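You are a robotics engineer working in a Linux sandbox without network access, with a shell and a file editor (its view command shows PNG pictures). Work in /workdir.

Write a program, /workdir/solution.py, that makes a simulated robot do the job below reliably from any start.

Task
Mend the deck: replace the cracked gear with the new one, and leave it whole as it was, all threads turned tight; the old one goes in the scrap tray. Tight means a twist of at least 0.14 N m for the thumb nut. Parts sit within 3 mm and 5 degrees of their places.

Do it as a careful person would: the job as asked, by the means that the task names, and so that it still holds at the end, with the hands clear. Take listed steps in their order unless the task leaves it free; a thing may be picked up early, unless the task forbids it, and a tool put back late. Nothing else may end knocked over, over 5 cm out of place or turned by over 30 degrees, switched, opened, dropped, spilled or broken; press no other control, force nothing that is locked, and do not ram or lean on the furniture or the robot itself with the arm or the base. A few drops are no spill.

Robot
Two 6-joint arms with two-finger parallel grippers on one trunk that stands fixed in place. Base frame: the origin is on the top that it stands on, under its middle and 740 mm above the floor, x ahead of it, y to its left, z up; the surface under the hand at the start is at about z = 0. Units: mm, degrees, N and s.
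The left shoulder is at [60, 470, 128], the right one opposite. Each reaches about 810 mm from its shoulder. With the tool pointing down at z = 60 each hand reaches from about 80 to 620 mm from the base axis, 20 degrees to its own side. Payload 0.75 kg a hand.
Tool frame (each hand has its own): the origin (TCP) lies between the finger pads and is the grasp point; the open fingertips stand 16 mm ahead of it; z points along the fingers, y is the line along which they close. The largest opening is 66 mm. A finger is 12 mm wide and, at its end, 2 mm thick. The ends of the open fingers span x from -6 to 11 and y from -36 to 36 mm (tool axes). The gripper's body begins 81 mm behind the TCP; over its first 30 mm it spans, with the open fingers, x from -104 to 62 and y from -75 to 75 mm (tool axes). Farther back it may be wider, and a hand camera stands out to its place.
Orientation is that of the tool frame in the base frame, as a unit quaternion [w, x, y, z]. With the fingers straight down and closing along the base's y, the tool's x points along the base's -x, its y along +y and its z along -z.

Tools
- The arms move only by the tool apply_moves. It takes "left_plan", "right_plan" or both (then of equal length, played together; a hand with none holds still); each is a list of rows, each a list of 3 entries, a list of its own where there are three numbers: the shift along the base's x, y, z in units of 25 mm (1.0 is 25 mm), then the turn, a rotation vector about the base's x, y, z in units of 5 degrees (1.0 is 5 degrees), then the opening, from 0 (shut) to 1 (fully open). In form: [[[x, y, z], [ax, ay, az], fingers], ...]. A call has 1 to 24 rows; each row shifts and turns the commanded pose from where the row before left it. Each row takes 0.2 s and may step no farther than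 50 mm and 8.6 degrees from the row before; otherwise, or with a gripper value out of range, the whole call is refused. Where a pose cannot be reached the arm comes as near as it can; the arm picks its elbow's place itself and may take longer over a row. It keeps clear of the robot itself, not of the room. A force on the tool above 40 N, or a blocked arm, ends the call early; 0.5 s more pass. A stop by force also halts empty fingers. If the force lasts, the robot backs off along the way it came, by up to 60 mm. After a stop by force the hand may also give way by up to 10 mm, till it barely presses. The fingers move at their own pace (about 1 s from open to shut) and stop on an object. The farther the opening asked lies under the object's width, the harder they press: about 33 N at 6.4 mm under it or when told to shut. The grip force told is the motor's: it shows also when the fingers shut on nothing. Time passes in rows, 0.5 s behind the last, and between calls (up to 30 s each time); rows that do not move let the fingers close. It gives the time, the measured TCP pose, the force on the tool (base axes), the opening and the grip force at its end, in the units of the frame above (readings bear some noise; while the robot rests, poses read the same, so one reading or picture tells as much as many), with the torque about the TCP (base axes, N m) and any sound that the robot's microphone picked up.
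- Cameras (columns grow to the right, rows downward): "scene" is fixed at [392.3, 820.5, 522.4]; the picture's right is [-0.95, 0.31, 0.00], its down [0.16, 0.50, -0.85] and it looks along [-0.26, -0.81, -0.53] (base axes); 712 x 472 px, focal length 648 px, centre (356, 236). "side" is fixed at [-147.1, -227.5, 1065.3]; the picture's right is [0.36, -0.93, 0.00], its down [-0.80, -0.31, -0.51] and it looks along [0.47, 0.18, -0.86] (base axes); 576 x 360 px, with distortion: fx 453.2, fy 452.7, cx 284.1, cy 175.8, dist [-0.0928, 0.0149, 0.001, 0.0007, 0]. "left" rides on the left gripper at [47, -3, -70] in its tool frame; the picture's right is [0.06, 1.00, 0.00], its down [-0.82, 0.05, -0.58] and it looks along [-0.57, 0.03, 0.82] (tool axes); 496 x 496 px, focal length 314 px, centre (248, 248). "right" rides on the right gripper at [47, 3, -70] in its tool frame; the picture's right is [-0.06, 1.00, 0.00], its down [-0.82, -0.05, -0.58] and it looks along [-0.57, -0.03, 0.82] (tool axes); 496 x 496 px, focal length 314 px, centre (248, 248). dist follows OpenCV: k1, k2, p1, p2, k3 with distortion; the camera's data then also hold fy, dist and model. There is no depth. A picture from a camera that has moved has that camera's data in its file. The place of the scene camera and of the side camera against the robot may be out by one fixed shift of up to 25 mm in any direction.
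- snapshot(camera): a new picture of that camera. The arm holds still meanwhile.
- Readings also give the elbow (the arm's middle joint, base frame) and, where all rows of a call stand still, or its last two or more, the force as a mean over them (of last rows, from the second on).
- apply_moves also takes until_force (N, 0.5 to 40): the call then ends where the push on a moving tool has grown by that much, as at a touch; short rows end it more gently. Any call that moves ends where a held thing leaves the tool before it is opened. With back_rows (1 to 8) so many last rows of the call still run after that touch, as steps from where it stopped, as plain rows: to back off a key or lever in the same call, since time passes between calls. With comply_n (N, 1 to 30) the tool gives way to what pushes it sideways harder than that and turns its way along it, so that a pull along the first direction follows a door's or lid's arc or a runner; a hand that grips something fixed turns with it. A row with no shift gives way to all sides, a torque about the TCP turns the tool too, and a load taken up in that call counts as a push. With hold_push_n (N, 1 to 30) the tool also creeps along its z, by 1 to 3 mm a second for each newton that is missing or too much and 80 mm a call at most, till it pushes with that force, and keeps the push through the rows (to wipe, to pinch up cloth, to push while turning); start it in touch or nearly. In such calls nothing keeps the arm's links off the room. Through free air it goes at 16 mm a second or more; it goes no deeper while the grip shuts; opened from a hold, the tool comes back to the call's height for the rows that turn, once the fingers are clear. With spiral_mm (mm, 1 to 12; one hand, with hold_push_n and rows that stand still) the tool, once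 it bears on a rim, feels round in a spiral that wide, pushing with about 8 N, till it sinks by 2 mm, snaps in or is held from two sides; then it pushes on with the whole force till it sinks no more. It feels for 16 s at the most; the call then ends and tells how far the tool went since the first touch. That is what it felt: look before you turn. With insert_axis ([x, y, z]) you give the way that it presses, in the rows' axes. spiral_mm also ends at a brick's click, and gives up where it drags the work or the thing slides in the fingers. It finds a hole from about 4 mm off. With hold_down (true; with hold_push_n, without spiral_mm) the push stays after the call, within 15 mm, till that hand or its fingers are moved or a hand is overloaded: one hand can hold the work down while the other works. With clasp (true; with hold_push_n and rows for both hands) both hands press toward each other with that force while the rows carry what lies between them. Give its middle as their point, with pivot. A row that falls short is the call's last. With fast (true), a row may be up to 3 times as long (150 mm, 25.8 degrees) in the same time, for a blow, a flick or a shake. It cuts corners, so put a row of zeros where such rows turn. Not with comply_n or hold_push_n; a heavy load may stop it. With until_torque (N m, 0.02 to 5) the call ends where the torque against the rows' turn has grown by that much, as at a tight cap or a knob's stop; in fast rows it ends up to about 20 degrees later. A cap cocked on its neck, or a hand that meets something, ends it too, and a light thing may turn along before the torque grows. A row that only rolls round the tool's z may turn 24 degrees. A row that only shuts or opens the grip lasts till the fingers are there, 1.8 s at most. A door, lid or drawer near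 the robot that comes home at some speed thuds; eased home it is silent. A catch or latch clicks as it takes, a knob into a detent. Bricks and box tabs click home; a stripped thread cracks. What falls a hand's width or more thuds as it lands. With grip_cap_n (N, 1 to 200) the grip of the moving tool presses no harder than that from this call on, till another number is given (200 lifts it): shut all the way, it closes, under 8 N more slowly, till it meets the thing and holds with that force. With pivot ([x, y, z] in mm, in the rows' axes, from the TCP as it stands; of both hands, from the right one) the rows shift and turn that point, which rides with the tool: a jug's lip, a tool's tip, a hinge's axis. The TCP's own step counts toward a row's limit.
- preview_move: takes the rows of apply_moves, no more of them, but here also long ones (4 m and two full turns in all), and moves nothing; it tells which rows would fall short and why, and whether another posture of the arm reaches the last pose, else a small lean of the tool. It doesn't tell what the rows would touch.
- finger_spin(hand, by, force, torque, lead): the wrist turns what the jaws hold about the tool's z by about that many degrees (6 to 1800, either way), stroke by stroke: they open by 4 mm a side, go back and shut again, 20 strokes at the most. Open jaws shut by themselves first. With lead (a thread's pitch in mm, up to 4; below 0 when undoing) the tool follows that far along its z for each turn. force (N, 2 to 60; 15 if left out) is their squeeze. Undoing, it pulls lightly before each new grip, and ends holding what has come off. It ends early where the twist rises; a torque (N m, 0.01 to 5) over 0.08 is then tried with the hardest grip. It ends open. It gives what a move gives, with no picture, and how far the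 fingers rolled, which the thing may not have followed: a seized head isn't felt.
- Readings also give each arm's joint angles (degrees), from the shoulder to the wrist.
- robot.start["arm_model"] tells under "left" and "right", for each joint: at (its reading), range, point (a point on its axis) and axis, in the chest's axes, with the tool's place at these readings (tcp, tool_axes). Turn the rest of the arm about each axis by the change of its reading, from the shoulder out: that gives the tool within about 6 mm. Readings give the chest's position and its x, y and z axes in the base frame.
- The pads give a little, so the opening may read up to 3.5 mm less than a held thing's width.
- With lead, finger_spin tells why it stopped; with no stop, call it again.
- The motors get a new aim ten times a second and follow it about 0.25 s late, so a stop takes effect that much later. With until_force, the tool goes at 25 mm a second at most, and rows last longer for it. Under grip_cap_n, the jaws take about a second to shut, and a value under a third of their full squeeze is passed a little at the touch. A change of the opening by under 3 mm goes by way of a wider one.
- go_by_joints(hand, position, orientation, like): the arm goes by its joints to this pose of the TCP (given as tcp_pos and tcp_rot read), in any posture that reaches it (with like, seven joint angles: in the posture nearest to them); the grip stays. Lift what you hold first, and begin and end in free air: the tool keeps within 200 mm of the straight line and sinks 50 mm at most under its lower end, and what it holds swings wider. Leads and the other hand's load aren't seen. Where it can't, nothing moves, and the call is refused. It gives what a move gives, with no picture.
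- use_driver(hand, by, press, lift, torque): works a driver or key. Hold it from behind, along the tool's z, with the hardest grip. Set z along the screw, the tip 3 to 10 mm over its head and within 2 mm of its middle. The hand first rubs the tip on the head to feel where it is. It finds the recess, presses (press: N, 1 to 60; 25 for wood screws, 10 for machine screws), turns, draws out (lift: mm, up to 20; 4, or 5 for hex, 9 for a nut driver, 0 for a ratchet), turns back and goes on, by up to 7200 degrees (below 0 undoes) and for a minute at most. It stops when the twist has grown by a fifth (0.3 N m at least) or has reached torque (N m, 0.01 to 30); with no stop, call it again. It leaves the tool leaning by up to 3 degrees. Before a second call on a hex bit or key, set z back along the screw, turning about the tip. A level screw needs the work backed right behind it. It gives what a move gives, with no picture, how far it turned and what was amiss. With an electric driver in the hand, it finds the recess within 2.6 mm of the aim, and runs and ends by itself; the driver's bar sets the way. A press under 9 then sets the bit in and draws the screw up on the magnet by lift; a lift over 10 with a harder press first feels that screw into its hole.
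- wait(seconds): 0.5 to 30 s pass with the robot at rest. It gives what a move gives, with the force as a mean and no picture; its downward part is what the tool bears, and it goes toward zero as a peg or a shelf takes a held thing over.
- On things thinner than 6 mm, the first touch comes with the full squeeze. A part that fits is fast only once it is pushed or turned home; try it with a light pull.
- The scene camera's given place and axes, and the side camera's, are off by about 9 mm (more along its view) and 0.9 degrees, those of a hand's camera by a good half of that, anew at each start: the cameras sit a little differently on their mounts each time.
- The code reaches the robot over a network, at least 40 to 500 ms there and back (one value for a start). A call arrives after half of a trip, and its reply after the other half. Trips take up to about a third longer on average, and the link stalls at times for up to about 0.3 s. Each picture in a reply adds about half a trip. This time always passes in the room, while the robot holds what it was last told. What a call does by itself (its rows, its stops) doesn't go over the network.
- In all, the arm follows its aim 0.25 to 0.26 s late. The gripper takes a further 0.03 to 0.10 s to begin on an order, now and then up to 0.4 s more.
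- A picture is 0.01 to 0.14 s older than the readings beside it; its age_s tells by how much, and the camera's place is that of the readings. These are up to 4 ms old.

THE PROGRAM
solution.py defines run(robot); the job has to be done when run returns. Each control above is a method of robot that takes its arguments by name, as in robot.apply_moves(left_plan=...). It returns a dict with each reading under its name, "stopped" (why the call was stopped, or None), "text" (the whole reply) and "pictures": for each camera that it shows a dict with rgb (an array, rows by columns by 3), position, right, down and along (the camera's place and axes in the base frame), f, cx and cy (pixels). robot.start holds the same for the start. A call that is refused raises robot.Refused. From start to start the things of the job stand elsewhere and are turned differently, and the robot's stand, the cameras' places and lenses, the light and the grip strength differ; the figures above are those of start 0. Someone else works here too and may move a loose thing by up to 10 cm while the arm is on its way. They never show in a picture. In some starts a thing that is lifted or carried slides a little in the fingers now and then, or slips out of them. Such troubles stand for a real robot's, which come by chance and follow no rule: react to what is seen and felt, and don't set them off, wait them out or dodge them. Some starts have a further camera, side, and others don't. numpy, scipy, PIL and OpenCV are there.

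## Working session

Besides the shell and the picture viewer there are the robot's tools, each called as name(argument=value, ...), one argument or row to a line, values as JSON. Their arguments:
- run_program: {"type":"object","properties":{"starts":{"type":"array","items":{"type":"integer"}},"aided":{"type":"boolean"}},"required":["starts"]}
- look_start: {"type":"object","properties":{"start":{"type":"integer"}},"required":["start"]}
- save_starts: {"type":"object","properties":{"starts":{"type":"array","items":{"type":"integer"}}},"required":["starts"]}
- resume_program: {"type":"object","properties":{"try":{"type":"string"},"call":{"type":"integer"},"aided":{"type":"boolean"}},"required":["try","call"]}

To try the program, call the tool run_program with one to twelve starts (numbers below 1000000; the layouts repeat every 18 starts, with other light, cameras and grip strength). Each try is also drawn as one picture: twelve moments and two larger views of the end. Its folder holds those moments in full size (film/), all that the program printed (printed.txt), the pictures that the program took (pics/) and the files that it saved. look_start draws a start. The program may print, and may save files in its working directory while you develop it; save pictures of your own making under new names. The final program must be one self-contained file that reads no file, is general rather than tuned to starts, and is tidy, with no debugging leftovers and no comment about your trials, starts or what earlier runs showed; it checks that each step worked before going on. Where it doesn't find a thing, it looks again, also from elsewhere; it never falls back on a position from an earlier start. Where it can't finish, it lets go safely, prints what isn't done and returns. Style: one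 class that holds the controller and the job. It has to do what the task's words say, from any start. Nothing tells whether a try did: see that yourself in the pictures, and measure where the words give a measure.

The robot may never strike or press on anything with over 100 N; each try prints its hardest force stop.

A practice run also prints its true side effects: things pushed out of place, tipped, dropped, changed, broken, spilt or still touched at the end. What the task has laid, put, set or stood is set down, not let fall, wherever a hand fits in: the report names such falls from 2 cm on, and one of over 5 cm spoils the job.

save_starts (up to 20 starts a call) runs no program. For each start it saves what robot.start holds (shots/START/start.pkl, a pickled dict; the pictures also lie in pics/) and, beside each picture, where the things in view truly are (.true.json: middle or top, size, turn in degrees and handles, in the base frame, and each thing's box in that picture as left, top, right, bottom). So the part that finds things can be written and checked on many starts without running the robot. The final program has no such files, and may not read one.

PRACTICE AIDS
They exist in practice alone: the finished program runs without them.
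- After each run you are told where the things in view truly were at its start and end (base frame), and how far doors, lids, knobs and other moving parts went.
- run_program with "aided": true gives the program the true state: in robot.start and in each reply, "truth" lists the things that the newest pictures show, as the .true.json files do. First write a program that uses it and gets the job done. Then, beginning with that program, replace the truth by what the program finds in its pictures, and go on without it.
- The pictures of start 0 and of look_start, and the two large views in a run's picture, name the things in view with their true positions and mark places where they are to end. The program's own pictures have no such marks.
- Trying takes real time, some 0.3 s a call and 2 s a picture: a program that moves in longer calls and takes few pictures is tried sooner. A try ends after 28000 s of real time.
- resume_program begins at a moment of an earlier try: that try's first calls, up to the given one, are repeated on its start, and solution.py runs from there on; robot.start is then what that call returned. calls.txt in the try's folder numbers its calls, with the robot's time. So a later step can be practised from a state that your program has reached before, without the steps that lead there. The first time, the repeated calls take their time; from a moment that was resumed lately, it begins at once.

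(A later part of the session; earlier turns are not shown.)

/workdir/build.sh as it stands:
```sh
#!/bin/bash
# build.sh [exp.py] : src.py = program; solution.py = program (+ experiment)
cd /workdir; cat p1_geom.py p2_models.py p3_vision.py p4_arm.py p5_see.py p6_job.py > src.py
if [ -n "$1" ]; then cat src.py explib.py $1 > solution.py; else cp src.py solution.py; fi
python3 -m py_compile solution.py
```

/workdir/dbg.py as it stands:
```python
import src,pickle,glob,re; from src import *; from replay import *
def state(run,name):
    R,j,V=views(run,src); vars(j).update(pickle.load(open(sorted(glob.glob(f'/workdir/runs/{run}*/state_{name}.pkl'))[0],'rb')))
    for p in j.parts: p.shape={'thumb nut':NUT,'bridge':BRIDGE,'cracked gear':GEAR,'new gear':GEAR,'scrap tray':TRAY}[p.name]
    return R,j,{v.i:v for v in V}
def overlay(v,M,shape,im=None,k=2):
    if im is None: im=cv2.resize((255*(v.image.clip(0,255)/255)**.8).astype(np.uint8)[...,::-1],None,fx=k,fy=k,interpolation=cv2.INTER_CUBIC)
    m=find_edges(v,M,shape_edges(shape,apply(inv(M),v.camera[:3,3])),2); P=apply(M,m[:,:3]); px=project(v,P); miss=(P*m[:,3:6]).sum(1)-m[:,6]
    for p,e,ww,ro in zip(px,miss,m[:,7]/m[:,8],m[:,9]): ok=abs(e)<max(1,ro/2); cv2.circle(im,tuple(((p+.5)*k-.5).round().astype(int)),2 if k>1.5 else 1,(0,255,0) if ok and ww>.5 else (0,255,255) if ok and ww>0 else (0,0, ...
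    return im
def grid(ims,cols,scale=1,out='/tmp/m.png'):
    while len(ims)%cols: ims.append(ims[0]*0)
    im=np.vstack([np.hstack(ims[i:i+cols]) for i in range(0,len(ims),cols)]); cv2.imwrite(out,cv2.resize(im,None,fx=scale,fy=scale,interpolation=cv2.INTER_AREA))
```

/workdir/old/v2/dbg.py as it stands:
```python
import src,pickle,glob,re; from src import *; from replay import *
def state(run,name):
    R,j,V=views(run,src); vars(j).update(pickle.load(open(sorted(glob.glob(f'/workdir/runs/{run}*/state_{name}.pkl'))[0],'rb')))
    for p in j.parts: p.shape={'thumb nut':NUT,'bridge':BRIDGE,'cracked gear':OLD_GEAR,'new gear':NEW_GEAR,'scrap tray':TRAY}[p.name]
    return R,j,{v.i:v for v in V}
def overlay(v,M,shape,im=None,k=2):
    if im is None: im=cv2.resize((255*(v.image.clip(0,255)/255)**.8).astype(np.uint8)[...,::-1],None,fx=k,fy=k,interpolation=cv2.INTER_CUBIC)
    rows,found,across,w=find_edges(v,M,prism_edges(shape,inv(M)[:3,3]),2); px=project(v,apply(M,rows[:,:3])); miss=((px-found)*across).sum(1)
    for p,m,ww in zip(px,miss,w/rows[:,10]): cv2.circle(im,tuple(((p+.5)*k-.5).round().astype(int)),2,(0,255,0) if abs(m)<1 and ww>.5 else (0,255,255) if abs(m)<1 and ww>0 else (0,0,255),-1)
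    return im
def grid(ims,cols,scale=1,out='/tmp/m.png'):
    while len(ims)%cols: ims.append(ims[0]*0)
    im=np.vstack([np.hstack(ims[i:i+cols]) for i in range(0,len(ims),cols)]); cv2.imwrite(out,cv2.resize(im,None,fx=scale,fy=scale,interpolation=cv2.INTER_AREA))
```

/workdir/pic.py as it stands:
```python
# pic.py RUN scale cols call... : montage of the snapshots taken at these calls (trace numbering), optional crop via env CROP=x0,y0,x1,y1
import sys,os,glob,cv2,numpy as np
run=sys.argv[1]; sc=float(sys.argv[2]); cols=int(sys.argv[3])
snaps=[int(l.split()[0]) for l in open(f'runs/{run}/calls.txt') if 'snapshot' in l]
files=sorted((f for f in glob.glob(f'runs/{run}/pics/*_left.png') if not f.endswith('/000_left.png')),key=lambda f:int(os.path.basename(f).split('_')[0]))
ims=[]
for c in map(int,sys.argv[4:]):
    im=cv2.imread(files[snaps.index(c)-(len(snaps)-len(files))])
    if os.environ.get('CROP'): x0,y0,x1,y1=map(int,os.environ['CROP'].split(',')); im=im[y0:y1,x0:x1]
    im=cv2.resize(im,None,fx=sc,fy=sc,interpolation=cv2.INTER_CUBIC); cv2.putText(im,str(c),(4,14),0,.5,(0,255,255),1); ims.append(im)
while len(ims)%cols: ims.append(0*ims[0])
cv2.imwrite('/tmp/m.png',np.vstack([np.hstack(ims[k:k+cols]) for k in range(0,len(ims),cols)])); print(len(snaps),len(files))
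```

```bash
cd /workdir; for r in 045_start18 043_start39; do n=$(grep -n "slipped" runs/$r/trace.txt | head -1 | cut -d: -f1); sed -n "$((n-16)),$((n))p" runs/$r/trace.txt | sed 's/-> None //; s/  */ /g' | grep -v " follow \[" | cut -c1-200; echo; done; grep -A2 " step \[10\]" runs/045_*/trace.txt | grep " step \[4\]" | sed 's/-> None //; s/  */ /g' | cut -c1-140 | head -20
```

```text
 231 t405 locate ns bridge [279.87 266.56 1.74 0. 0. -42.25] -> [280.03 267.07 2.07 0. -0. -42.18] 
 232 t407 step [3] [281.76 265.42 27.66] F[0.9, -0.2, 1.1] Tz-0.04 w30.8
 233 t407 locate ns bridge [280.03 267.07 2.07 0. -0. -42.18] -> [280.57 267.43 2.22 0.01 0. -42.15] 
 234 t409 step [5] [280.24 265.62 21.45] F[-0.6, 0.7, 0.8] Tz-0.04 w30.8
 235 t410 step [5] [282.83 265.32 24.83] F[-0.2, -0.1, 2.1] Tz-0.02 w30.8
 236 t412 step [5] [282.75 265.91 22.94] F[0.0, -0.2, 1.3] Tz0.0 w30.8
 236 t412 settle [282.06 266.08 22.72 -42.15] 1.00 1.50 1.50 n3 miss [-0.69 0.17 -0.22 0.01 0.05 -0.39]
 237 t414 step [3] [282.95 265.86 20.47] F[1.2, -0.6, 1.2] Tz0.03 w30.8
 238 t415 step [3] [282.89 266. 18.45] F[0.2, -0.6, 1.4] Tz0.02 w30.8
 239 t416 set_fingers 0 [283.92 267.67 17.96]F[-1.0, 2.8, 7.6] Tz0.02 w17.6 g33.3
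 239 t416 grip bridge [280.57 267.43 2.22 0.01 0. -42.15] [282.06 266.08 18.72 -42.15] 17.30 [ -2.35 -0.02 -15.73 -0.25 0.05 -0.42] F[-1.0, 2.8, 7.6] Tz0.02 w17.6
 240 t417 step [4] [282.82 266.78 32.66] foot 16.93 F[0.0, -0.7, -1.9] Tz-0.01 w17.6
 240 t417 pick_up bridge 
 241 t419 step RAISED the bridge slipped out of the fingers

 151 t292 take_out bridge -> True 
 151 t292 free_place bridge -> [ 64. 140. 0. 0. 0. 0.] 
 151 t292 easiest bridge [72] -> ns cost 0.5 w 17.3 at [ 63.46 138.02 16.46] yaw -104 lean [-0.2 0.1 -0. ]
 152 t294 step [7] [ 65.2 135.09 113.17] foot 97.48 F[-0.3, -3.1, -0.7] Tz0.0 w16.9
 152 t294 carry [ 63.46 138.02 16.46 -104.31] 
 153 t294 see_held ns -> True [ -4.24 0.3 -25.69 -0.17 16.86 0.23]
 154 t296 step [6] [ 63.12 139.32 58.96] foot 33.29 F[0.1, 0.0, 0.3] Tz0.01 w16.7
 155 t298 step [5] [ 61.72 138.16 43.91] foot 18.24 F[0.1, 0.7, 0.7] Tz0.02 w16.7
 156 t299 step [3] [ 61.59 139.27 40.97] foot 15.31 F[-0.3, -1.0, 0.8] Tz-0.02 w16.9
 157 t300 step [3] [ 61.45 139.13 39.63] foot 13.96 F[-0.2, -0.3, 0.8] Tz0.0 w16.9
 158 t301 step [3] [ 61.66 138.77 38.05] foot 12.38 F[0.0, -0.8, 1.5] Tz-0.04 w16.9
 159 t303 step [3] [ 61.35 139.57 35.31] foot 9.65 F[-0.2, -0.4, 0.9] Tz0.01 w16.9
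 160 t304 step RAISED the bridge slipped out of the fingers

runs/045_start18/trace.txt- 219 t392 step [4] [116.76 268.63 71.25] foot 49.72 F[2.6, -4.9, 1.0] Tz0.03 w13.7
runs/045_start18/trace.txt- 274 t494 step [4] [111.67 266.44 69.48] foot 53.50 F[1.0, -0.3, -0.4] Tz-0.02 w17.6
runs/045_start31/trace.txt- 190 t333 step [4] [126.51 277.26 60.87] foot 40.03 F[-0.1, 0.2, 1.3] Tz-0.01 w13.8
runs/045_start31/trace.txt- 223 t375 step [4] [123.59 275.02 68.87] foot 52.94 F[-0.3, -0.7, 0.9] Tz0.0 w17.4
runs/045_start49/trace.txt- 184 t337 step [4] [128.69 273.16 74.22] foot 51.70 F[2.3, -3.2, 10.1] Tz-0.01 w13.9
runs/045_start49/trace.txt- 185 t339 step [4] [129.09 272.59 70.36] foot 47.84 F[2.5, -4.0, 2.7] Tz0.06 w13.9
runs/045_start49/trace.txt- 216 t379 step [4] [126.63 268.26 70.18] foot 53.51 F[0.8, 0.4, 1.2] Tz-0.03 w17.5
runs/045_start51/trace.txt- 189 t393 step [4] [150.96 256.13 60.32] foot 39.37 F[-0.3, -0.4, 1.1] Tz-0.02 w13.8
runs/045_start51/trace.txt- 217 t435 step [4] [147.51 253.23 68.7 ] foot 52.53 F[0.5, -0.3, 0.3] Tz-0.02 w17.3
```

```bash
cd /workdir && ./build.sh && python3 unused.py | grep -v "unused local" && mkdir -p old/v10 && cp p?_*.py solution.py old/v10/ && md5sum solution.py
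```

```text
unused ['__init__']
dups ['run']
attrs never read []
longest line 147 lines 1735
[]
c33ee8661c976e1f9eec31520e963123  solution.py
```

run_program(
  starts=[126,127,128,129,130,131],
  aided=false,
)

```text
start 126: the program ran to its end; ended at 826 s after 417 calls; force stops 0; side effects: none; picture: runs/046_start126/film.png
truly, at the start (base frame, mm): tape deck middle [109.0, 300.0, 34.0], turned -86.0 degrees; reel hub middle [124.0, 322.0, 41.0], turned -86.0 degrees; reel hub middle [126.0, 280.0, 41.0], turned -86.0 degrees; gear middle [361.0, 340.0, 8.0], turned 158.0 degrees; gear bridge middle [95.0, 299.0, 55.0], turned -86.0 degrees; thumb nut middle [91.0, 351.0, 65.0], turned -86.0 degrees; thumb nut middle [99.0, 247.0, 65.0], turned -86.0 degrees; cracked gear middle [95.0, 299.0, 41.0], turned -86.0 degrees; scrap tray top [144.0, 92.0, 4.0], turned 124.0 degrees; leaflet middle [515.0, -255.0, 133.0], turned -90.0 degrees; keypad case middle [246.0, -360.0, 13.0], turned -90.0 degrees; leaflet middle [509.0, 228.0, 133.0], turned -90.0 degrees; switch board middle [246.0, -235.0, 6.0], turned -87.0 degrees; top frame middle [246.0, -115.0, 13.0], turned -92.0 degrees
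truly, at the end (base frame, mm): tape deck middle [117.0, 275.0, 34.0], turned -87.0 degrees; reel hub middle [132.0, 297.0, 41.0], turned -87.0 degrees; reel hub middle [134.0, 255.0, 41.0], turned -87.0 degrees; gear middle [103.0, 274.0, 41.0], turned -19.0 degrees; gear bridge middle [103.0, 274.0, 54.0], turned -87.0 degrees; thumb nut middle [101.0, 326.0, 65.0], turned 81.0 degrees; thumb nut middle [106.0, 222.0, 65.0], turned 67.0 degrees; cracked gear middle [144.0, 91.0, 12.0], turned -167.0 degrees; scrap tray top [144.0, 92.0, 4.0], turned 124.0 degrees; scrap tray middle [144.0, 92.0, 10.0], turned 124.0 degrees; leaflet middle [515.0, -255.0, 133.0], turned -90.0 degrees; keypad case middle [246.0, -360.0, 13.0], turned -90.0 degrees; switch board middle [246.0, -235.0, 6.0], turned -87.0 degrees; leaflet middle [509.0, 228.0, 133.0], turned -90.0 degrees; top frame middle [246.0, -115.0, 13.0], turned -92.0 degrees
The deck is mended.

start 127: the program ran to its end; ended at 756 s after 415 calls; force stops 0; side effects: none; picture: runs/046_start127/film.png
truly, at the start (base frame, mm): tape deck middle [214.0, 112.0, 34.0], turned -95.0 degrees; reel hub middle [232.0, 132.0, 41.0], turned -95.0 degrees; reel hub middle [228.0, 90.0, 41.0], turned -95.0 degrees; gear middle [357.0, 209.0, 8.0], turned 46.0 degrees; gear bridge middle [200.0, 114.0, 55.0], turned -95.0 degrees; thumb nut middle [204.0, 165.0, 65.0], turned -95.0 degrees; thumb nut middle [195.0, 62.0, 65.0], turned -95.0 degrees; cracked gear middle [200.0, 114.0, 41.0], turned -95.0 degrees; scrap tray top [300.0, -100.0, 4.0], turned 159.0 degrees; scrap tray middle [300.0, -100.0, 10.0], turned 159.0 degrees; leaflet middle [571.0, 50.0, 133.0], turned -88.0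 degrees; top frame middle [296.0, -315.0, 13.0], turned -92.0 degrees
truly, at the end (base frame, mm): tape deck middle [209.0, 120.0, 34.0], turned -97.0 degrees; reel hub middle [227.0, 139.0, 41.0], turned -97.0 degrees; reel hub middle [222.0, 97.0, 41.0], turned -97.0 degrees; gear middle [195.0, 122.0, 41.0], turned 73.0 degrees; gear bridge middle [195.0, 122.0, 54.0], turned -97.0 degrees; thumb nut middle [202.0, 174.0, 65.0], turned 56.0 degrees; thumb nut middle [188.0, 71.0, 65.0], turned 49.0 degrees; cracked gear middle [300.0, -98.0, 12.0], turned -158.0 degrees; scrap tray top [300.0, -100.0, 4.0], turned 159.0 degrees; scrap tray middle [300.0, -100.0, 10.0], turned 159.0 degrees; switch board middle [296.0, -435.0, 6.0], turned -87.0 degrees; keypad case middle [296.0, -560.0, 13.0], turned -90.0 degrees; top frame middle [296.0, -315.0, 13.0], turned -92.0 degrees; leaflet middle [565.0, -455.0, 133.0], turned -90.0 degrees; leaflet middle [571.0, 50.0, 133.0], turned -88.0 degrees
Trouble: the new gear slipped out of the fingers.
The deck is mended.

start 128: the program ran to its end; ended at 647 s after 348 calls; force stops 0; side effects: none; picture: runs/046_start128/film.png
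truly, at the start (base frame, mm): tape deck middle [73.0, 222.0, 34.0], turned -38.0 degrees; reel hub middle [66.0, 248.0, 41.0], turned -38.0 degrees; reel hub middle [100.0, 222.0, 41.0], turned -38.0 degrees; gear middle [223.0, 315.0, 8.0], turned -5.0 degrees; gear bridge middle [65.0, 211.0, 55.0], turned -38.0 degrees; thumb nut middle [23.0, 243.0, 65.0], turned -38.0 degrees; thumb nut middle [106.0, 180.0, 65.0], turned -38.0 degrees; cracked gear middle [65.0, 211.0, 41.0], turned -38.0 degrees; scrap tray top [251.0, 150.0, 4.0], turned 164.0 degrees; leaflet middle [465.0, -255.0, 133.0], turned -90.0 degrees; leaflet middle [440.0, 278.0, 133.0], turned -89.0 degrees; keypad case middle [196.0, -360.0, 13.0], turned -90.0 degrees; switch board middle [196.0, -235.0, 6.0], turned -87.0 degrees; scrap tray middle [251.0, 150.0, 10.0], turned 164.0 degrees; top frame middle [196.0, -115.0, 13.0], turned -92.0 degrees
truly, at the end (base frame, mm): tape deck middle [74.0, 229.0, 34.0], turned -38.0 degrees; reel hub middle [67.0, 254.0, 41.0], turned -38.0 degrees; reel hub middle [100.0, 228.0, 41.0], turned -38.0 degrees; gear middle [65.0, 218.0, 41.0], turned 92.0 degrees; gear bridge middle [65.0, 218.0, 54.0], turned -38.0 degrees; thumb nut middle [24.0, 250.0, 65.0], turned 116.0 degrees; thumb nut middle [106.0, 186.0, 65.0], turned 115.0 degrees; cracked gear middle [254.0, 151.0, 12.0], turned -162.0 degrees; scrap tray top [251.0, 150.0, 4.0], turned 164.0 degrees; scrap tray middle [251.0, 150.0, 10.0], turned 164.0 degrees; leaflet middle [465.0, -255.0, 133.0], turned -90.0 degrees; keypad case middle [196.0, -360.0, 13.0], turned -90.0 degrees; leaflet middle [440.0, 278.0, 133.0], turned -89.0 degrees; switch board middle [196.0, -235.0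, 6.0], turned -87.0 degrees; top frame middle [196.0, -115.0, 13.0], turned -92.0 degrees
The deck is mended.

start 129: the program ran to its end; ended at 749 s after 391 calls; force stops 0; side effects: none; picture: runs/046_start129/film.png
truly, at the start (base frame, mm): tape deck middle [198.0, 75.0, 34.0], turned -108.0 degrees; reel hub middle [220.0, 90.0, 41.0], turned -108.0 degrees; reel hub middle [206.0, 50.0, 41.0], turned -108.0 degrees; gear middle [403.0, 110.0, 8.0], turned 114.0 degrees; gear bridge middle [185.0, 80.0, 55.0], turned -108.0 degrees; thumb nut middle [201.0, 129.0, 65.0], turned -108.0 degrees; thumb nut middle [168.0, 30.0, 65.0], turned -108.0 degrees; cracked gear middle [185.0, 80.0, 41.0], turned -108.0 degrees; scrap tray top [392.0, -32.0, 4.0], turned 3.0 degrees; scrap tray middle [392.0, -32.0, 10.0], turned 3.0 degrees; top frame middle [346.0, -265.0, 13.0], turned -92.0 degrees; leaflet middle [601.0, 62.0, 133.0], turned -98.0 degrees; switch board middle [346.0, -385.0, 6.0], turned -87.0 degrees
truly, at the end (base frame, mm): tape deck middle [195.0, 85.0, 34.0], turned -108.0 degrees; reel hub middle [217.0, 100.0, 41.0], turned -108.0 degrees; reel hub middle [204.0, 59.0, 41.0], turned -108.0 degrees; gear middle [182.0, 89.0, 41.0], turned 160.0 degrees; gear bridge middle [182.0, 89.0, 54.0], turned -108.0 degrees; thumb nut middle [198.0, 138.0, 65.0], turned 39.0 degrees; thumb nut middle [165.0, 39.0, 65.0], turned 40.0 degrees; cracked gear middle [399.0, -40.0, 12.0], turned -162.0 degrees; scrap tray top [392.0, -32.0, 4.0], turned 3.0 degrees; scrap tray middle [392.0, -32.0, 10.0], turned 3.0 degrees; keypad case middle [346.0, -510.0, 13.0], turned -90.0 degrees; switch board middle [346.0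, -385.0, 6.0], turned -87.0 degrees; top frame middle [346.0, -265.0, 13.0], turned -92.0 degrees; leaflet middle [615.0, -405.0, 133.0], turned -90.0 degrees; leaflet middle [601.0, 62.0, 133.0], turned -98.0 degrees
The deck is mended.

start 130: the program ran to its end; ended at 693 s after 369 calls; force stops 0; side effects: none; picture: runs/046_start130/film.png
truly, at the start (base frame, mm): tape deck middle [262.0, 115.0, 34.0], turned -84.0 degrees; reel hub middle [276.0, 138.0, 41.0], turned -84.0 degrees; reel hub middle [281.0, 96.0, 41.0], turned -84.0 degrees; gear middle [380.0, -28.0, 8.0], turned -33.0 degrees; gear bridge middle [249.0, 113.0, 55.0], turned -84.0 degrees; thumb nut middle [243.0, 165.0, 65.0], turned -84.0 degrees; thumb nut middle [254.0, 62.0, 65.0], turned -84.0 degrees; cracked gear middle [249.0, 113.0, 41.0], turned -84.0 degrees; scrap tray top [251.0, -90.0, 4.0], turned -57.0 degrees; scrap tray middle [251.0, -90.0, 10.0], turned -57.0 degrees; leaflet middle [544.0, 139.0, 133.0], turned -91.0 degrees; top frame middle [296.0, -315.0, 13.0], turned -92.0 degrees
truly, at the end (base frame, mm): tape deck middle [253.0, 126.0, 34.0], turned -88.0 degrees; reel hub middle [268.0, 148.0, 41.0], turned -88.0 degrees; reel hub middle [270.0, 106.0, 41.0], turned -88.0 degrees; gear middle [239.0, 126.0, 41.0], turned 57.0 degrees; gear bridge middle [239.0, 127.0, 54.0], turned -88.0 degrees; thumb nut middle [237.0, 178.0, 65.0], turned 56.0 degrees; thumb nut middle [241.0, 74.0, 65.0], turned 58.0 degrees; cracked gear middle [251.0, -90.0, 12.0], turned -162.0 degrees; scrap tray top [251.0, -90.0, 4.0], turned -57.0 degrees; scrap tray middle [251.0, -90.0, 10.0], turned -57.0 degrees; switch board middle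 [296.0, -435.0, 6.0], turned -87.0 degrees; keypad case middle [296.0, -560.0, 13.0], turned -90.0 degrees; top frame middle [296.0, -315.0, 13.0], turned -92.0 degrees; leaflet middle [544.0, 139.0, 133.0], turned -91.0 degrees; leaflet middle [565.0, -455.0, 133.0], turned -90.0 degrees
The deck is mended.

start 131: the program ran to its end; ended at 705 s after 380 calls; force stops 0; side effects: none; picture: runs/046_start131/film.png
truly, at the start (base frame, mm): tape deck middle [185.0, 102.0, 34.0], turned -35.0 degrees; reel hub middle [177.0, 128.0, 41.0], turned -35.0 degrees; reel hub middle [212.0, 103.0, 41.0], turned -35.0 degrees; gear middle [369.0, 155.0, 8.0], turned -29.0 degrees; gear bridge middle [177.0, 91.0, 55.0], turned -35.0 degrees; thumb nut middle [135.0, 121.0, 65.0], turned -35.0 degrees; thumb nut middle [220.0, 61.0, 65.0], turned -35.0 degrees; cracked gear middle [177.0, 91.0, 41.0], turned -35.0 degrees; scrap tray top [396.0, -6.0, 4.0], turned -131.0 degrees; scrap tray middle [396.0, -6.0, 10.0], turned -131.0 degrees; top frame middle [346.0, -265.0, 13.0], turned -92.0 degrees; leaflet middle [600.0, 127.0, 133.0], turned -91.0 degrees; switch board middle [346.0, -385.0, 6.0], turned -87.0 degrees
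truly, at the end (base frame, mm): tape deck middle [184.0, 111.0, 34.0], turned -37.0 degrees; reel hub middle [177.0, 137.0, 41.0], turned -37.0 degrees; reel hub middle [211.0, 111.0, 41.0], turned -37.0 degrees; gear middle [176.0, 101.0, 41.0], turned 67.0 degrees; gear bridge middle [176.0, 100.0, 54.0], turned -37.0 degrees; thumb nut middle [134.0, 132.0, 65.0], turned 114.0 degrees; thumb nut middle [217.0, 69.0, 65.0], turned 120.0 degrees; cracked gear middle [398.0, -7.0, 12.0], turned -147.0 degrees; scrap tray top [396.0, -6.0, 4.0], turned -131.0 degrees; scrap tray middle [396.0, -6.0, 10.0], turned -131.0 degrees; keypad case middle [346.0, -510.0, 13.0], turned -90.0 degrees; switch board middle [346.0, -385.0, 6.0], turned -87.0 degrees; top frame middle [346.0, -265.0, 13.0], turned -92.0 degrees; leaflet middle [600.0, 127.0, 133.0], turned -91.0 degrees; leaflet middle [615.0, -405.0, 133.0], turned -90.0 degrees
The deck is mended.
```

run_program(
  starts=[132,133,134,135,136,137],
  aided=false,
)

```text
start 132: the program ran to its end; ended at 846 s after 462 calls; force stops 0; side effects: none; picture: runs/047_start132/film.png
truly, at the start (base frame, mm): tape deck middle [406.0, 32.0, 34.0], turned -113.0 degrees; reel hub middle [429.0, 45.0, 41.0], turned -113.0 degrees; reel hub middle [413.0, 6.0, 41.0], turned -113.0 degrees; gear middle [364.0, 222.0, 8.0], turned 120.0 degrees; gear bridge middle [393.0, 37.0, 55.0], turned -113.0 degrees; thumb nut middle [413.0, 85.0, 65.0], turned -113.0 degrees; thumb nut middle [373.0, -11.0, 65.0], turned -113.0 degrees; cracked gear middle [393.0, 37.0, 41.0], turned -113.0 degrees; scrap tray top [198.0, 27.0, 4.0], turned -74.0 degrees; scrap tray middle [198.0, 27.0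, 10.0], turned -74.0 degrees; top frame middle [346.0, -265.0, 13.0], turned -92.0 degrees; leaflet middle [631.0, 85.0, 133.0], turned -91.0 degrees; switch board middle [346.0, -385.0, 6.0], turned -87.0 degrees
truly, at the end (base frame, mm): tape deck middle [390.0, 51.0, 34.0], turned -113.0 degrees; reel hub middle [413.0, 64.0, 41.0], turned -113.0 degrees; reel hub middle [396.0, 25.0, 41.0], turned -113.0 degrees; gear middle [377.0, 57.0, 41.0], turned 126.0 degrees; gear bridge middle [376.0, 56.0, 54.0], turned -113.0 degrees; thumb nut middle [397.0, 104.0, 65.0], turned 20.0 degrees; thumb nut middle [356.0, 9.0, 65.0], turned -18.0 degrees; cracked gear middle [198.0, 28.0, 12.0], turned -162.0 degrees; scrap tray top [198.0, 27.0, 4.0], turned -74.0 degrees; scrap tray middle [198.0, 27.0, 10.0], turned -74.0 degrees; leaflet middle [631.0, 85.0, 133.0], turned -91.0 degrees; keypad case middle [346.0, -510.0, 13.0], turned -90.0 degrees; switch board middle [346.0, -385.0, 6.0], turned -87.0 degrees; top frame middle [346.0, -265.0, 13.0], turned -92.0 degrees; leaflet middle [615.0, -405.0, 133.0], turned -90.0 degrees
Trouble: the new gear was lost from sight.
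Trouble: the new gear slipped out of the fingers.
The deck is mended.

start 133: the program ran to its end; ended at 664 s after 361 calls; force stops 0; side effects: none; picture: runs/047_start133/film.png
truly, at the start (base frame, mm): tape deck middle [234.0, 82.0, 34.0], turned -63.0 degrees; reel hub middle [239.0, 108.0, 41.0], turned -63.0 degrees; reel hub middle [258.0, 70.0, 41.0], turned -63.0 degrees; gear middle [400.0, 104.0, 8.0], turned 10.0 degrees; gear bridge middle [222.0, 76.0, 55.0], turned -63.0 degrees; thumb nut middle [198.0, 122.0, 65.0], turned -63.0 degrees; thumb nut middle [246.0, 29.0, 65.0], turned -63.0 degrees; cracked gear middle [222.0, 76.0, 41.0], turned -63.0 degrees; scrap tray top [277.0, 253.0, 4.0], turned 79.0 degrees; top frame middle [296.0, -215.0, 13.0], turned -92.0 degrees; scrap tray middle [277.0, 253.0, 10.0], turned 79.0 degrees; leaflet middle [565.0, 140.0, 133.0], turned -90.0 degrees; switch board middle [296.0, -335.0, 6.0], turned -87.0 degrees; leaflet middle [565.0, -355.0, 133.0], turned -90.0 degrees
truly, at the end (base frame, mm): tape deck middle [230.0, 88.0, 34.0], turned -66.0 degrees; reel hub middle [237.0, 113.0, 41.0], turned -66.0 degrees; reel hub middle [254.0, 74.0, 41.0], turned -66.0 degrees; gear middle [217.0, 82.0, 41.0], turned 124.0 degrees; gear bridge middle [218.0, 82.0, 54.0], turned -66.0 degrees; thumb nut middle [197.0, 130.0, 65.0], turned 87.0 degrees; thumb nut middle [238.0, 34.0, 65.0], turned 89.0 degrees; cracked gear middle [276.0, 254.0, 12.0], turned -135.0 degrees; scrap tray top [277.0, 253.0, 4.0], turned 79.0 degrees; keypad case middle [296.0, -460.0, 13.0], turned -90.0 degrees; scrap tray middle [277.0, 253.0, 10.0], turned 79.0 degrees; switch board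 middle [296.0, -335.0, 6.0], turned -87.0 degrees; top frame middle [296.0, -215.0, 13.0], turned -92.0 degrees; leaflet middle [565.0, 140.0, 133.0], turned -90.0 degrees; leaflet middle [565.0, -355.0, 133.0], turned -90.0 degrees
The deck is mended.

start 134: the program ran to its end; ended at 679 s after 393 calls; force stops 0; side effects: none; picture: runs/047_start134/film.png
truly, at the start (base frame, mm): tape deck middle [291.0, 120.0, 34.0], turned -139.0 degrees; reel hub middle [318.0, 122.0, 41.0], turned -139.0 degrees; reel hub middle [286.0, 94.0, 41.0], turned -139.0 degrees; gear middle [444.0, 166.0, 8.0], turned 31.0 degrees; gear bridge middle [282.0, 131.0, 55.0], turned -139.0 degrees; thumb nut middle [321.0, 165.0, 65.0], turned -139.0 degrees; thumb nut middle [243.0, 96.0, 65.0], turned -139.0 degrees; cracked gear middle [282.0, 131.0, 41.0], turned -139.0 degrees; scrap tray top [335.0, -122.0, 4.0], turned -107.0 degrees; scrap tray middle [335.0, -122.0, 10.0], turned -107.0 degrees; top frame middle [346.0, -265.0, 13.0], turned -92.0 degrees; leaflet middle [603.0, 68.0, 133.0], turned -88.0 degrees; switch board middle [346.0, -385.0, 6.0], turned -87.0 degrees
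truly, at the end (base frame, mm): tape deck middle [289.0, 124.0, 34.0], turned -138.0 degrees; reel hub middle [315.0, 126.0, 41.0], turned -138.0 degrees; reel hub middle [284.0, 98.0, 41.0], turned -138.0 degrees; gear middle [280.0, 134.0, 41.0], turned 74.0 degrees; gear bridge middle [280.0, 134.0, 54.0], turned -138.0 degrees; thumb nut middle [319.0, 169.0, 65.0], turned 19.0 degrees; thumb nut middle [241.0, 100.0, 65.0], turned 13.0 degrees; cracked gear middle [346.0, -129.0, 12.0], turned -156.0 degrees; scrap tray top [336.0, -123.0, 4.0], turned -107.0 degrees; keypad case middle [346.0, -510.0, 13.0], turned -90.0 degrees; scrap tray middle [336.0, -123.0, 10.0], turned -107.0 degrees; switch board middle [346.0, -385.0, 6.0], turned -87.0 degrees; top frame middle [346.0, -265.0, 13.0], turned -92.0 degrees; leaflet middle [603.0, 68.0, 133.0], turned -88.0 degrees; leaflet middle [615.0, -405.0, 133.0], turned -90.0 degrees
The deck is mended.

start 135: the program ran to its end; ended at 764 s after 385 calls; force stops 0; side effects: none; picture: runs/047_start135/film.png
truly, at the start (base frame, mm): tape deck middle [199.0, 29.0, 34.0], turned -36.0 degrees; reel hub middle [191.0, 55.0, 41.0], turned -36.0 degrees; reel hub middle [226.0, 30.0, 41.0], turned -36.0 degrees; gear middle [371.0, 122.0, 8.0], turned -157.0 degrees; gear bridge middle [191.0, 18.0, 55.0], turned -36.0 degrees; thumb nut middle [149.0, 48.0, 65.0], turned -36.0 degrees; thumb nut middle [233.0, -12.0, 65.0], turned -36.0 degrees; cracked gear middle [191.0, 18.0, 41.0], turned -36.0 degrees; scrap tray top [414.0, -50.0, 4.0], turned -150.0 degrees; top frame middle [346.0, -265.0, 13.0], turned -92.0 degrees; scrap tray middle [414.0, -50.0, 10.0], turned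 -150.0 degrees; switch board middle [346.0, -385.0, 6.0], turned -87.0 degrees; leaflet middle [623.0, 98.0, 133.0], turned -90.0 degrees; leaflet middle [615.0, -405.0, 133.0], turned -90.0 degrees
truly, at the end (base frame, mm): tape deck middle [198.0, 43.0, 34.0], turned -37.0 degrees; reel hub middle [191.0, 69.0, 41.0], turned -37.0 degrees; reel hub middle [225.0, 43.0, 41.0], turned -37.0 degrees; gear middle [190.0, 32.0, 41.0], turned -50.0 degrees; gear bridge middle [190.0, 31.0, 54.0], turned -37.0 degrees; thumb nut middle [148.0, 63.0, 65.0], turned 116.0 degrees; thumb nut middle [231.0, 0.0, 65.0], turned 105.0 degrees; cracked gear middle [414.0, -50.0, 12.0], turned -145.0 degrees; scrap tray top [414.0, -50.0, 4.0], turned -150.0 degrees; scrap tray middle [414.0, -50.0, 10.0], turned -150.0 degrees; keypad case middle [346.0, -510.0, 13.0], turned -90.0 degrees; switch board middle [346.0, -385.0, 6.0], turned -87.0 degrees; top frame middle [346.0, -265.0, 13.0], turned -92.0 degrees; leaflet middle [615.0, -405.0, 133.0], turned -90.0 degrees; leaflet middle [623.0, 98.0, 133.0], turned -90.0 degrees
Trouble: the deck was lost from sight.
The deck is mended.

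start 136: the program ran to its end; ended at 693 s after 364 calls; force stops 0; side effects: none; picture: runs/047_start136/film.png
truly, at the start (base frame, mm): tape deck middle [220.0, 249.0, 34.0], turned -63.0 degrees; reel hub middle [225.0, 275.0, 41.0], turned -63.0 degrees; reel hub middle [244.0, 237.0, 41.0], turned -63.0 degrees; gear middle [356.0, 221.0, 8.0], turned -13.0 degrees; gear bridge middle [208.0, 243.0, 55.0], turned -63.0 degrees; thumb nut middle [184.0, 289.0, 65.0], turned -63.0 degrees; thumb nut middle [231.0, 196.0, 65.0], turned -63.0 degrees; cracked gear middle [208.0, 243.0, 41.0], turned -63.0 degrees; scrap tray top [350.0, 24.0, 4.0], turned 128.0 degrees; scrap tray middle [350.0, 24.0, 10.0], turned 128.0 degrees; top frame middle [296.0, -165.0, 13.0], turned -92.0 degrees; leaflet middle [552.0, 200.0, 133.0], turned -96.0 degrees; switch board middle [296.0, -285.0, 6.0], turned -87.0 degrees; leaflet middle [565.0, -305.0, 133.0], turned -90.0 degrees
truly, at the end (base frame, mm): tape deck middle [212.0, 259.0, 34.0], turned -65.0 degrees; reel hub middle [218.0, 285.0, 41.0], turned -65.0 degrees; reel hub middle [236.0, 246.0, 41.0], turned -65.0 degrees; gear middle [199.0, 253.0, 41.0], turned 28.0 degrees; gear bridge middle [199.0, 253.0, 54.0], turned -66.0 degrees; thumb nut middle [178.0, 301.0, 65.0], turned 90.0 degrees; thumb nut middle [221.0, 206.0, 65.0], turned 84.0 degrees; cracked gear middle [347.0, 25.0, 12.0], turned -146.0 degrees; scrap tray top [350.0, 24.0, 4.0], turned 128.0 degrees; keypad case middle [296.0, -410.0, 13.0], turned -90.0 degrees; scrap tray middle [350.0, 24.0, 10.0], turned 128.0 degrees; switch board middle [296.0, -285.0, 6.0], turned -87.0 degrees; leaflet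 middle [552.0, 200.0, 133.0], turned -96.0 degrees; leaflet middle [565.0, -305.0, 133.0], turned -90.0 degrees; top frame middle [296.0, -165.0, 13.0], turned -92.0 degrees
The deck is mended.

start 137: the program ran to its end; ended at 3235 s after 990 calls; force stops 0; side effects: none; picture: runs/047_start137/film.png
truly, at the start (base frame, mm): tape deck middle [265.0, 154.0, 34.0], turned -49.0 degrees; reel hub middle [263.0, 180.0, 41.0], turned -49.0 degrees; reel hub middle [291.0, 148.0, 41.0], turned -49.0 degrees; gear middle [225.0, -2.0, 8.0], turned 52.0 degrees; gear bridge middle [255.0, 144.0, 55.0], turned -49.0 degrees; thumb nut middle [221.0, 184.0, 65.0], turned -49.0 degrees; thumb nut middle [289.0, 105.0, 65.0], turned -49.0 degrees; cracked gear middle [255.0, 144.0, 41.0], turned -49.0 degrees; scrap tray top [353.0, -130.0, 4.0], turned -135.0 degrees; leaflet middle [565.0, -455.0, 133.0], turned -90.0 degrees; switch board middle [296.0, -435.0, 6.0], turned -87.0 degrees; keypad case middle [296.0, -560.0, 13.0], turned -90.0 degrees; top frame middle [296.0, -315.0, 13.0], turned -92.0 degrees; scrap tray middle [353.0, -130.0, 10.0], turned -135.0 degrees
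truly, at the end (base frame, mm): tape deck middle [264.0, 157.0, 34.0], turned -50.0 degrees; reel hub middle [262.0, 184.0, 41.0], turned -50.0 degrees; reel hub middle [290.0, 152.0, 41.0], turned -50.0 degrees; gear middle [254.0, 149.0, 41.0], turned 162.0 degrees; gear bridge middle [240.0, 144.0, 48.0], turned -50.0 degrees; thumb nut middle [195.0, 170.0, 36.0], turned 133.0 degrees; thumb nut middle [265.0, 88.0, 36.0], turned 134.0 degrees; cracked gear middle [346.0, -123.0, 12.0], turned -155.0 degrees; scrap tray top [353.0, -130.0, 4.0], turned -135.0 degrees; leaflet middle [565.0, -455.0, 133.0], turned -90.0 degrees; switch board middle [296.0, -435.0, 6.0], turned -87.0 degrees; keypad case middle [296.0, -560.0, 13.0], turned -90.0 degrees; top frame middle [296.0, -315.0, 13.0], turned -92.0 degrees; leaflet middle [548.0, -13.0, 133.0], turned -90.0 degrees; scrap tray middle [353.0, -130.0, 10.0], turned -135.0 degrees
Trouble: the bridge slipped out of the fingers.
Trouble: the bridge wasn't found.
Trouble: the bridge wasn't found.
Trouble: the bridge wasn't found.
Trouble: the bridge wasn't found.
Trouble: the bridge wasn't found.
Trouble: the bridge wasn't found.
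Trouble: the fingers missed the bridge.
Not done: fitting the bridge, screwing the first nut on, screwing the second nut on.
```

```bash
cd /workdir; awk '$2>380 && $2<800 && $4=="snapshot" {printf "%s:%d ", $1,$2}' runs/047_start137/calls.txt; echo; tail -32 runs/047_start137/calls.txt | awk '{printf "%s:%d%s ", $1,$2,substr($4,1,1)}'; cat dropdbg.py; cat replay.py
```

```text
178:389 180:392 183:396 185:398 195:416 197:419 214:448 216:453 219:457 221:459 236:484 238:488 240:491 242:495 244:499 246:503 248:526 250:530 252:534 254:538 256:549 258:553 260:557 262:562 264:586 266:590 268:594 270:598 272:621 274:624 276:627 278:629 280:632 282:635 284:637 286:652 288:656 290:660 292:664 294:689 296:693 298:697 300:701 304:731 308:735 313:746 317:750 319:775 321:779 323:783 325:787 
959:3131a 960:3132s 961:3135a 962:3136s 963:3139a 964:3140s 965:3170a 966:3170s 967:3174a 968:3174s 969:3177a 970:3178s 971:3182a 972:3182s 973:3209a 974:3210a 975:3210s 976:3212a 977:3212s 978:3214a 979:3216a 980:3218a 981:3220a 982:3222a 983:3224a 984:3225a 985:3226a 986:3228a 987:3229a 988:3230a 989:3232a 990:3234a from dbg import *
S=pickle.load(open('/workdir/drops.pkl','rb'))
class NoRobot: start=None
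def setup(s):
    j=DeckRepair(NoRobot); new={p.name:p for p in j.parts}; vars(j).update(s['state']); j.held=None
    for p in j.parts:
        for k,v in vars(new[p.name]).items():
            if k in ('shape','tint','grip_z','width','holds','tilts') or k not in vars(p): setattr(p,k,v)
    V={}
    for i,d in s['views'].items():
        v=make_view(dict(rgb=d['rgb'],f=d['f'],cx=d['centre'][0]+.5,cy=d['centre'][1]+.5)); v.q=d['q']; v.opening=d['opening']; j.place_view(v); V[i]=v
    return j,j.parts[s['part']],[V[i] for i in s['high']],[V[i] for i in s['close']]
def crop(v,c,half=60,size=200,im=None,k=1):
    p=project(v,np.array(c,float)); z=v.f/apply(inv(v.camera),c)[2]*half
    if im is None: im=v.image[...,::-1].clip(0,255).astype(np.uint8)
    p=(p+.5)*k-.5; z*=k; M=np.array([[size/2/z,0,size/2-p[0]*size/2/z],[0,size/2/z,size/2-p[1]*size/2/z]])
    return cv2.warpAffine(im,M,(size,size),flags=cv2.INTER_CUBIC)
def others(j,s):
    """earlier dropped parts at their true places"""
    for p in j.parts[:4]: p.pose=None
    if s['part']==4: j.new_gear.pose=None
    for o in S:
        if o['name'][:2]==s['name'][:2] and o['part']<s['part'] and o['truth']:
            p=j.parts[o['part']]; t=o['truth']; p.pose=standing(np.array(t['centre'])-[0,0,max(x.z1 for x in p.shape)/2]+offset(j,s),t['yaw'])
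def offset(j,s):
    return np.r_[apply(j.deck,[0,14,0])[:2]-np.array(s['deck'][:2]),0]
"""replays a logged run: robot whose calls return the logged replies in order"""
from devlib import *
class Replay:
    def __init__(s,run):
        s.log=load(run); s.start=s.log[0][2]; s.i=0
    def __getattr__(s,n):
        def g(**kw):
            s.i+=1
            while s.log[s.i][0]=='note': s.i+=1
            assert s.log[s.i][0]==n,(s.i,n,s.log[s.i][0]); return s.log[s.i][2]
        return g
def views(run,src,side='left'):
    """a controller and all hand views in a run, with log index"""
    R=Replay(run); j=src.DeckRepair(R); j.use(side); out=[]
    for i,(n,kw,r) in enumerate(R.log):
        if n=='snapshot' and kw['camera']==side:
            R.i=i-1; v=j.look(); v.i=i; out.append(v)
        elif side+'_tcp_pos' in r: j.reading=r; j.q=j.read_joints()
    return R,j,out
```

```bash
cd /workdir && CROP=60,0,440,330 python3 pic.py 047_start137 0.82 4 221 236 238 240 242 244 246 256 258 260 262 975
```

```text
363 363
```

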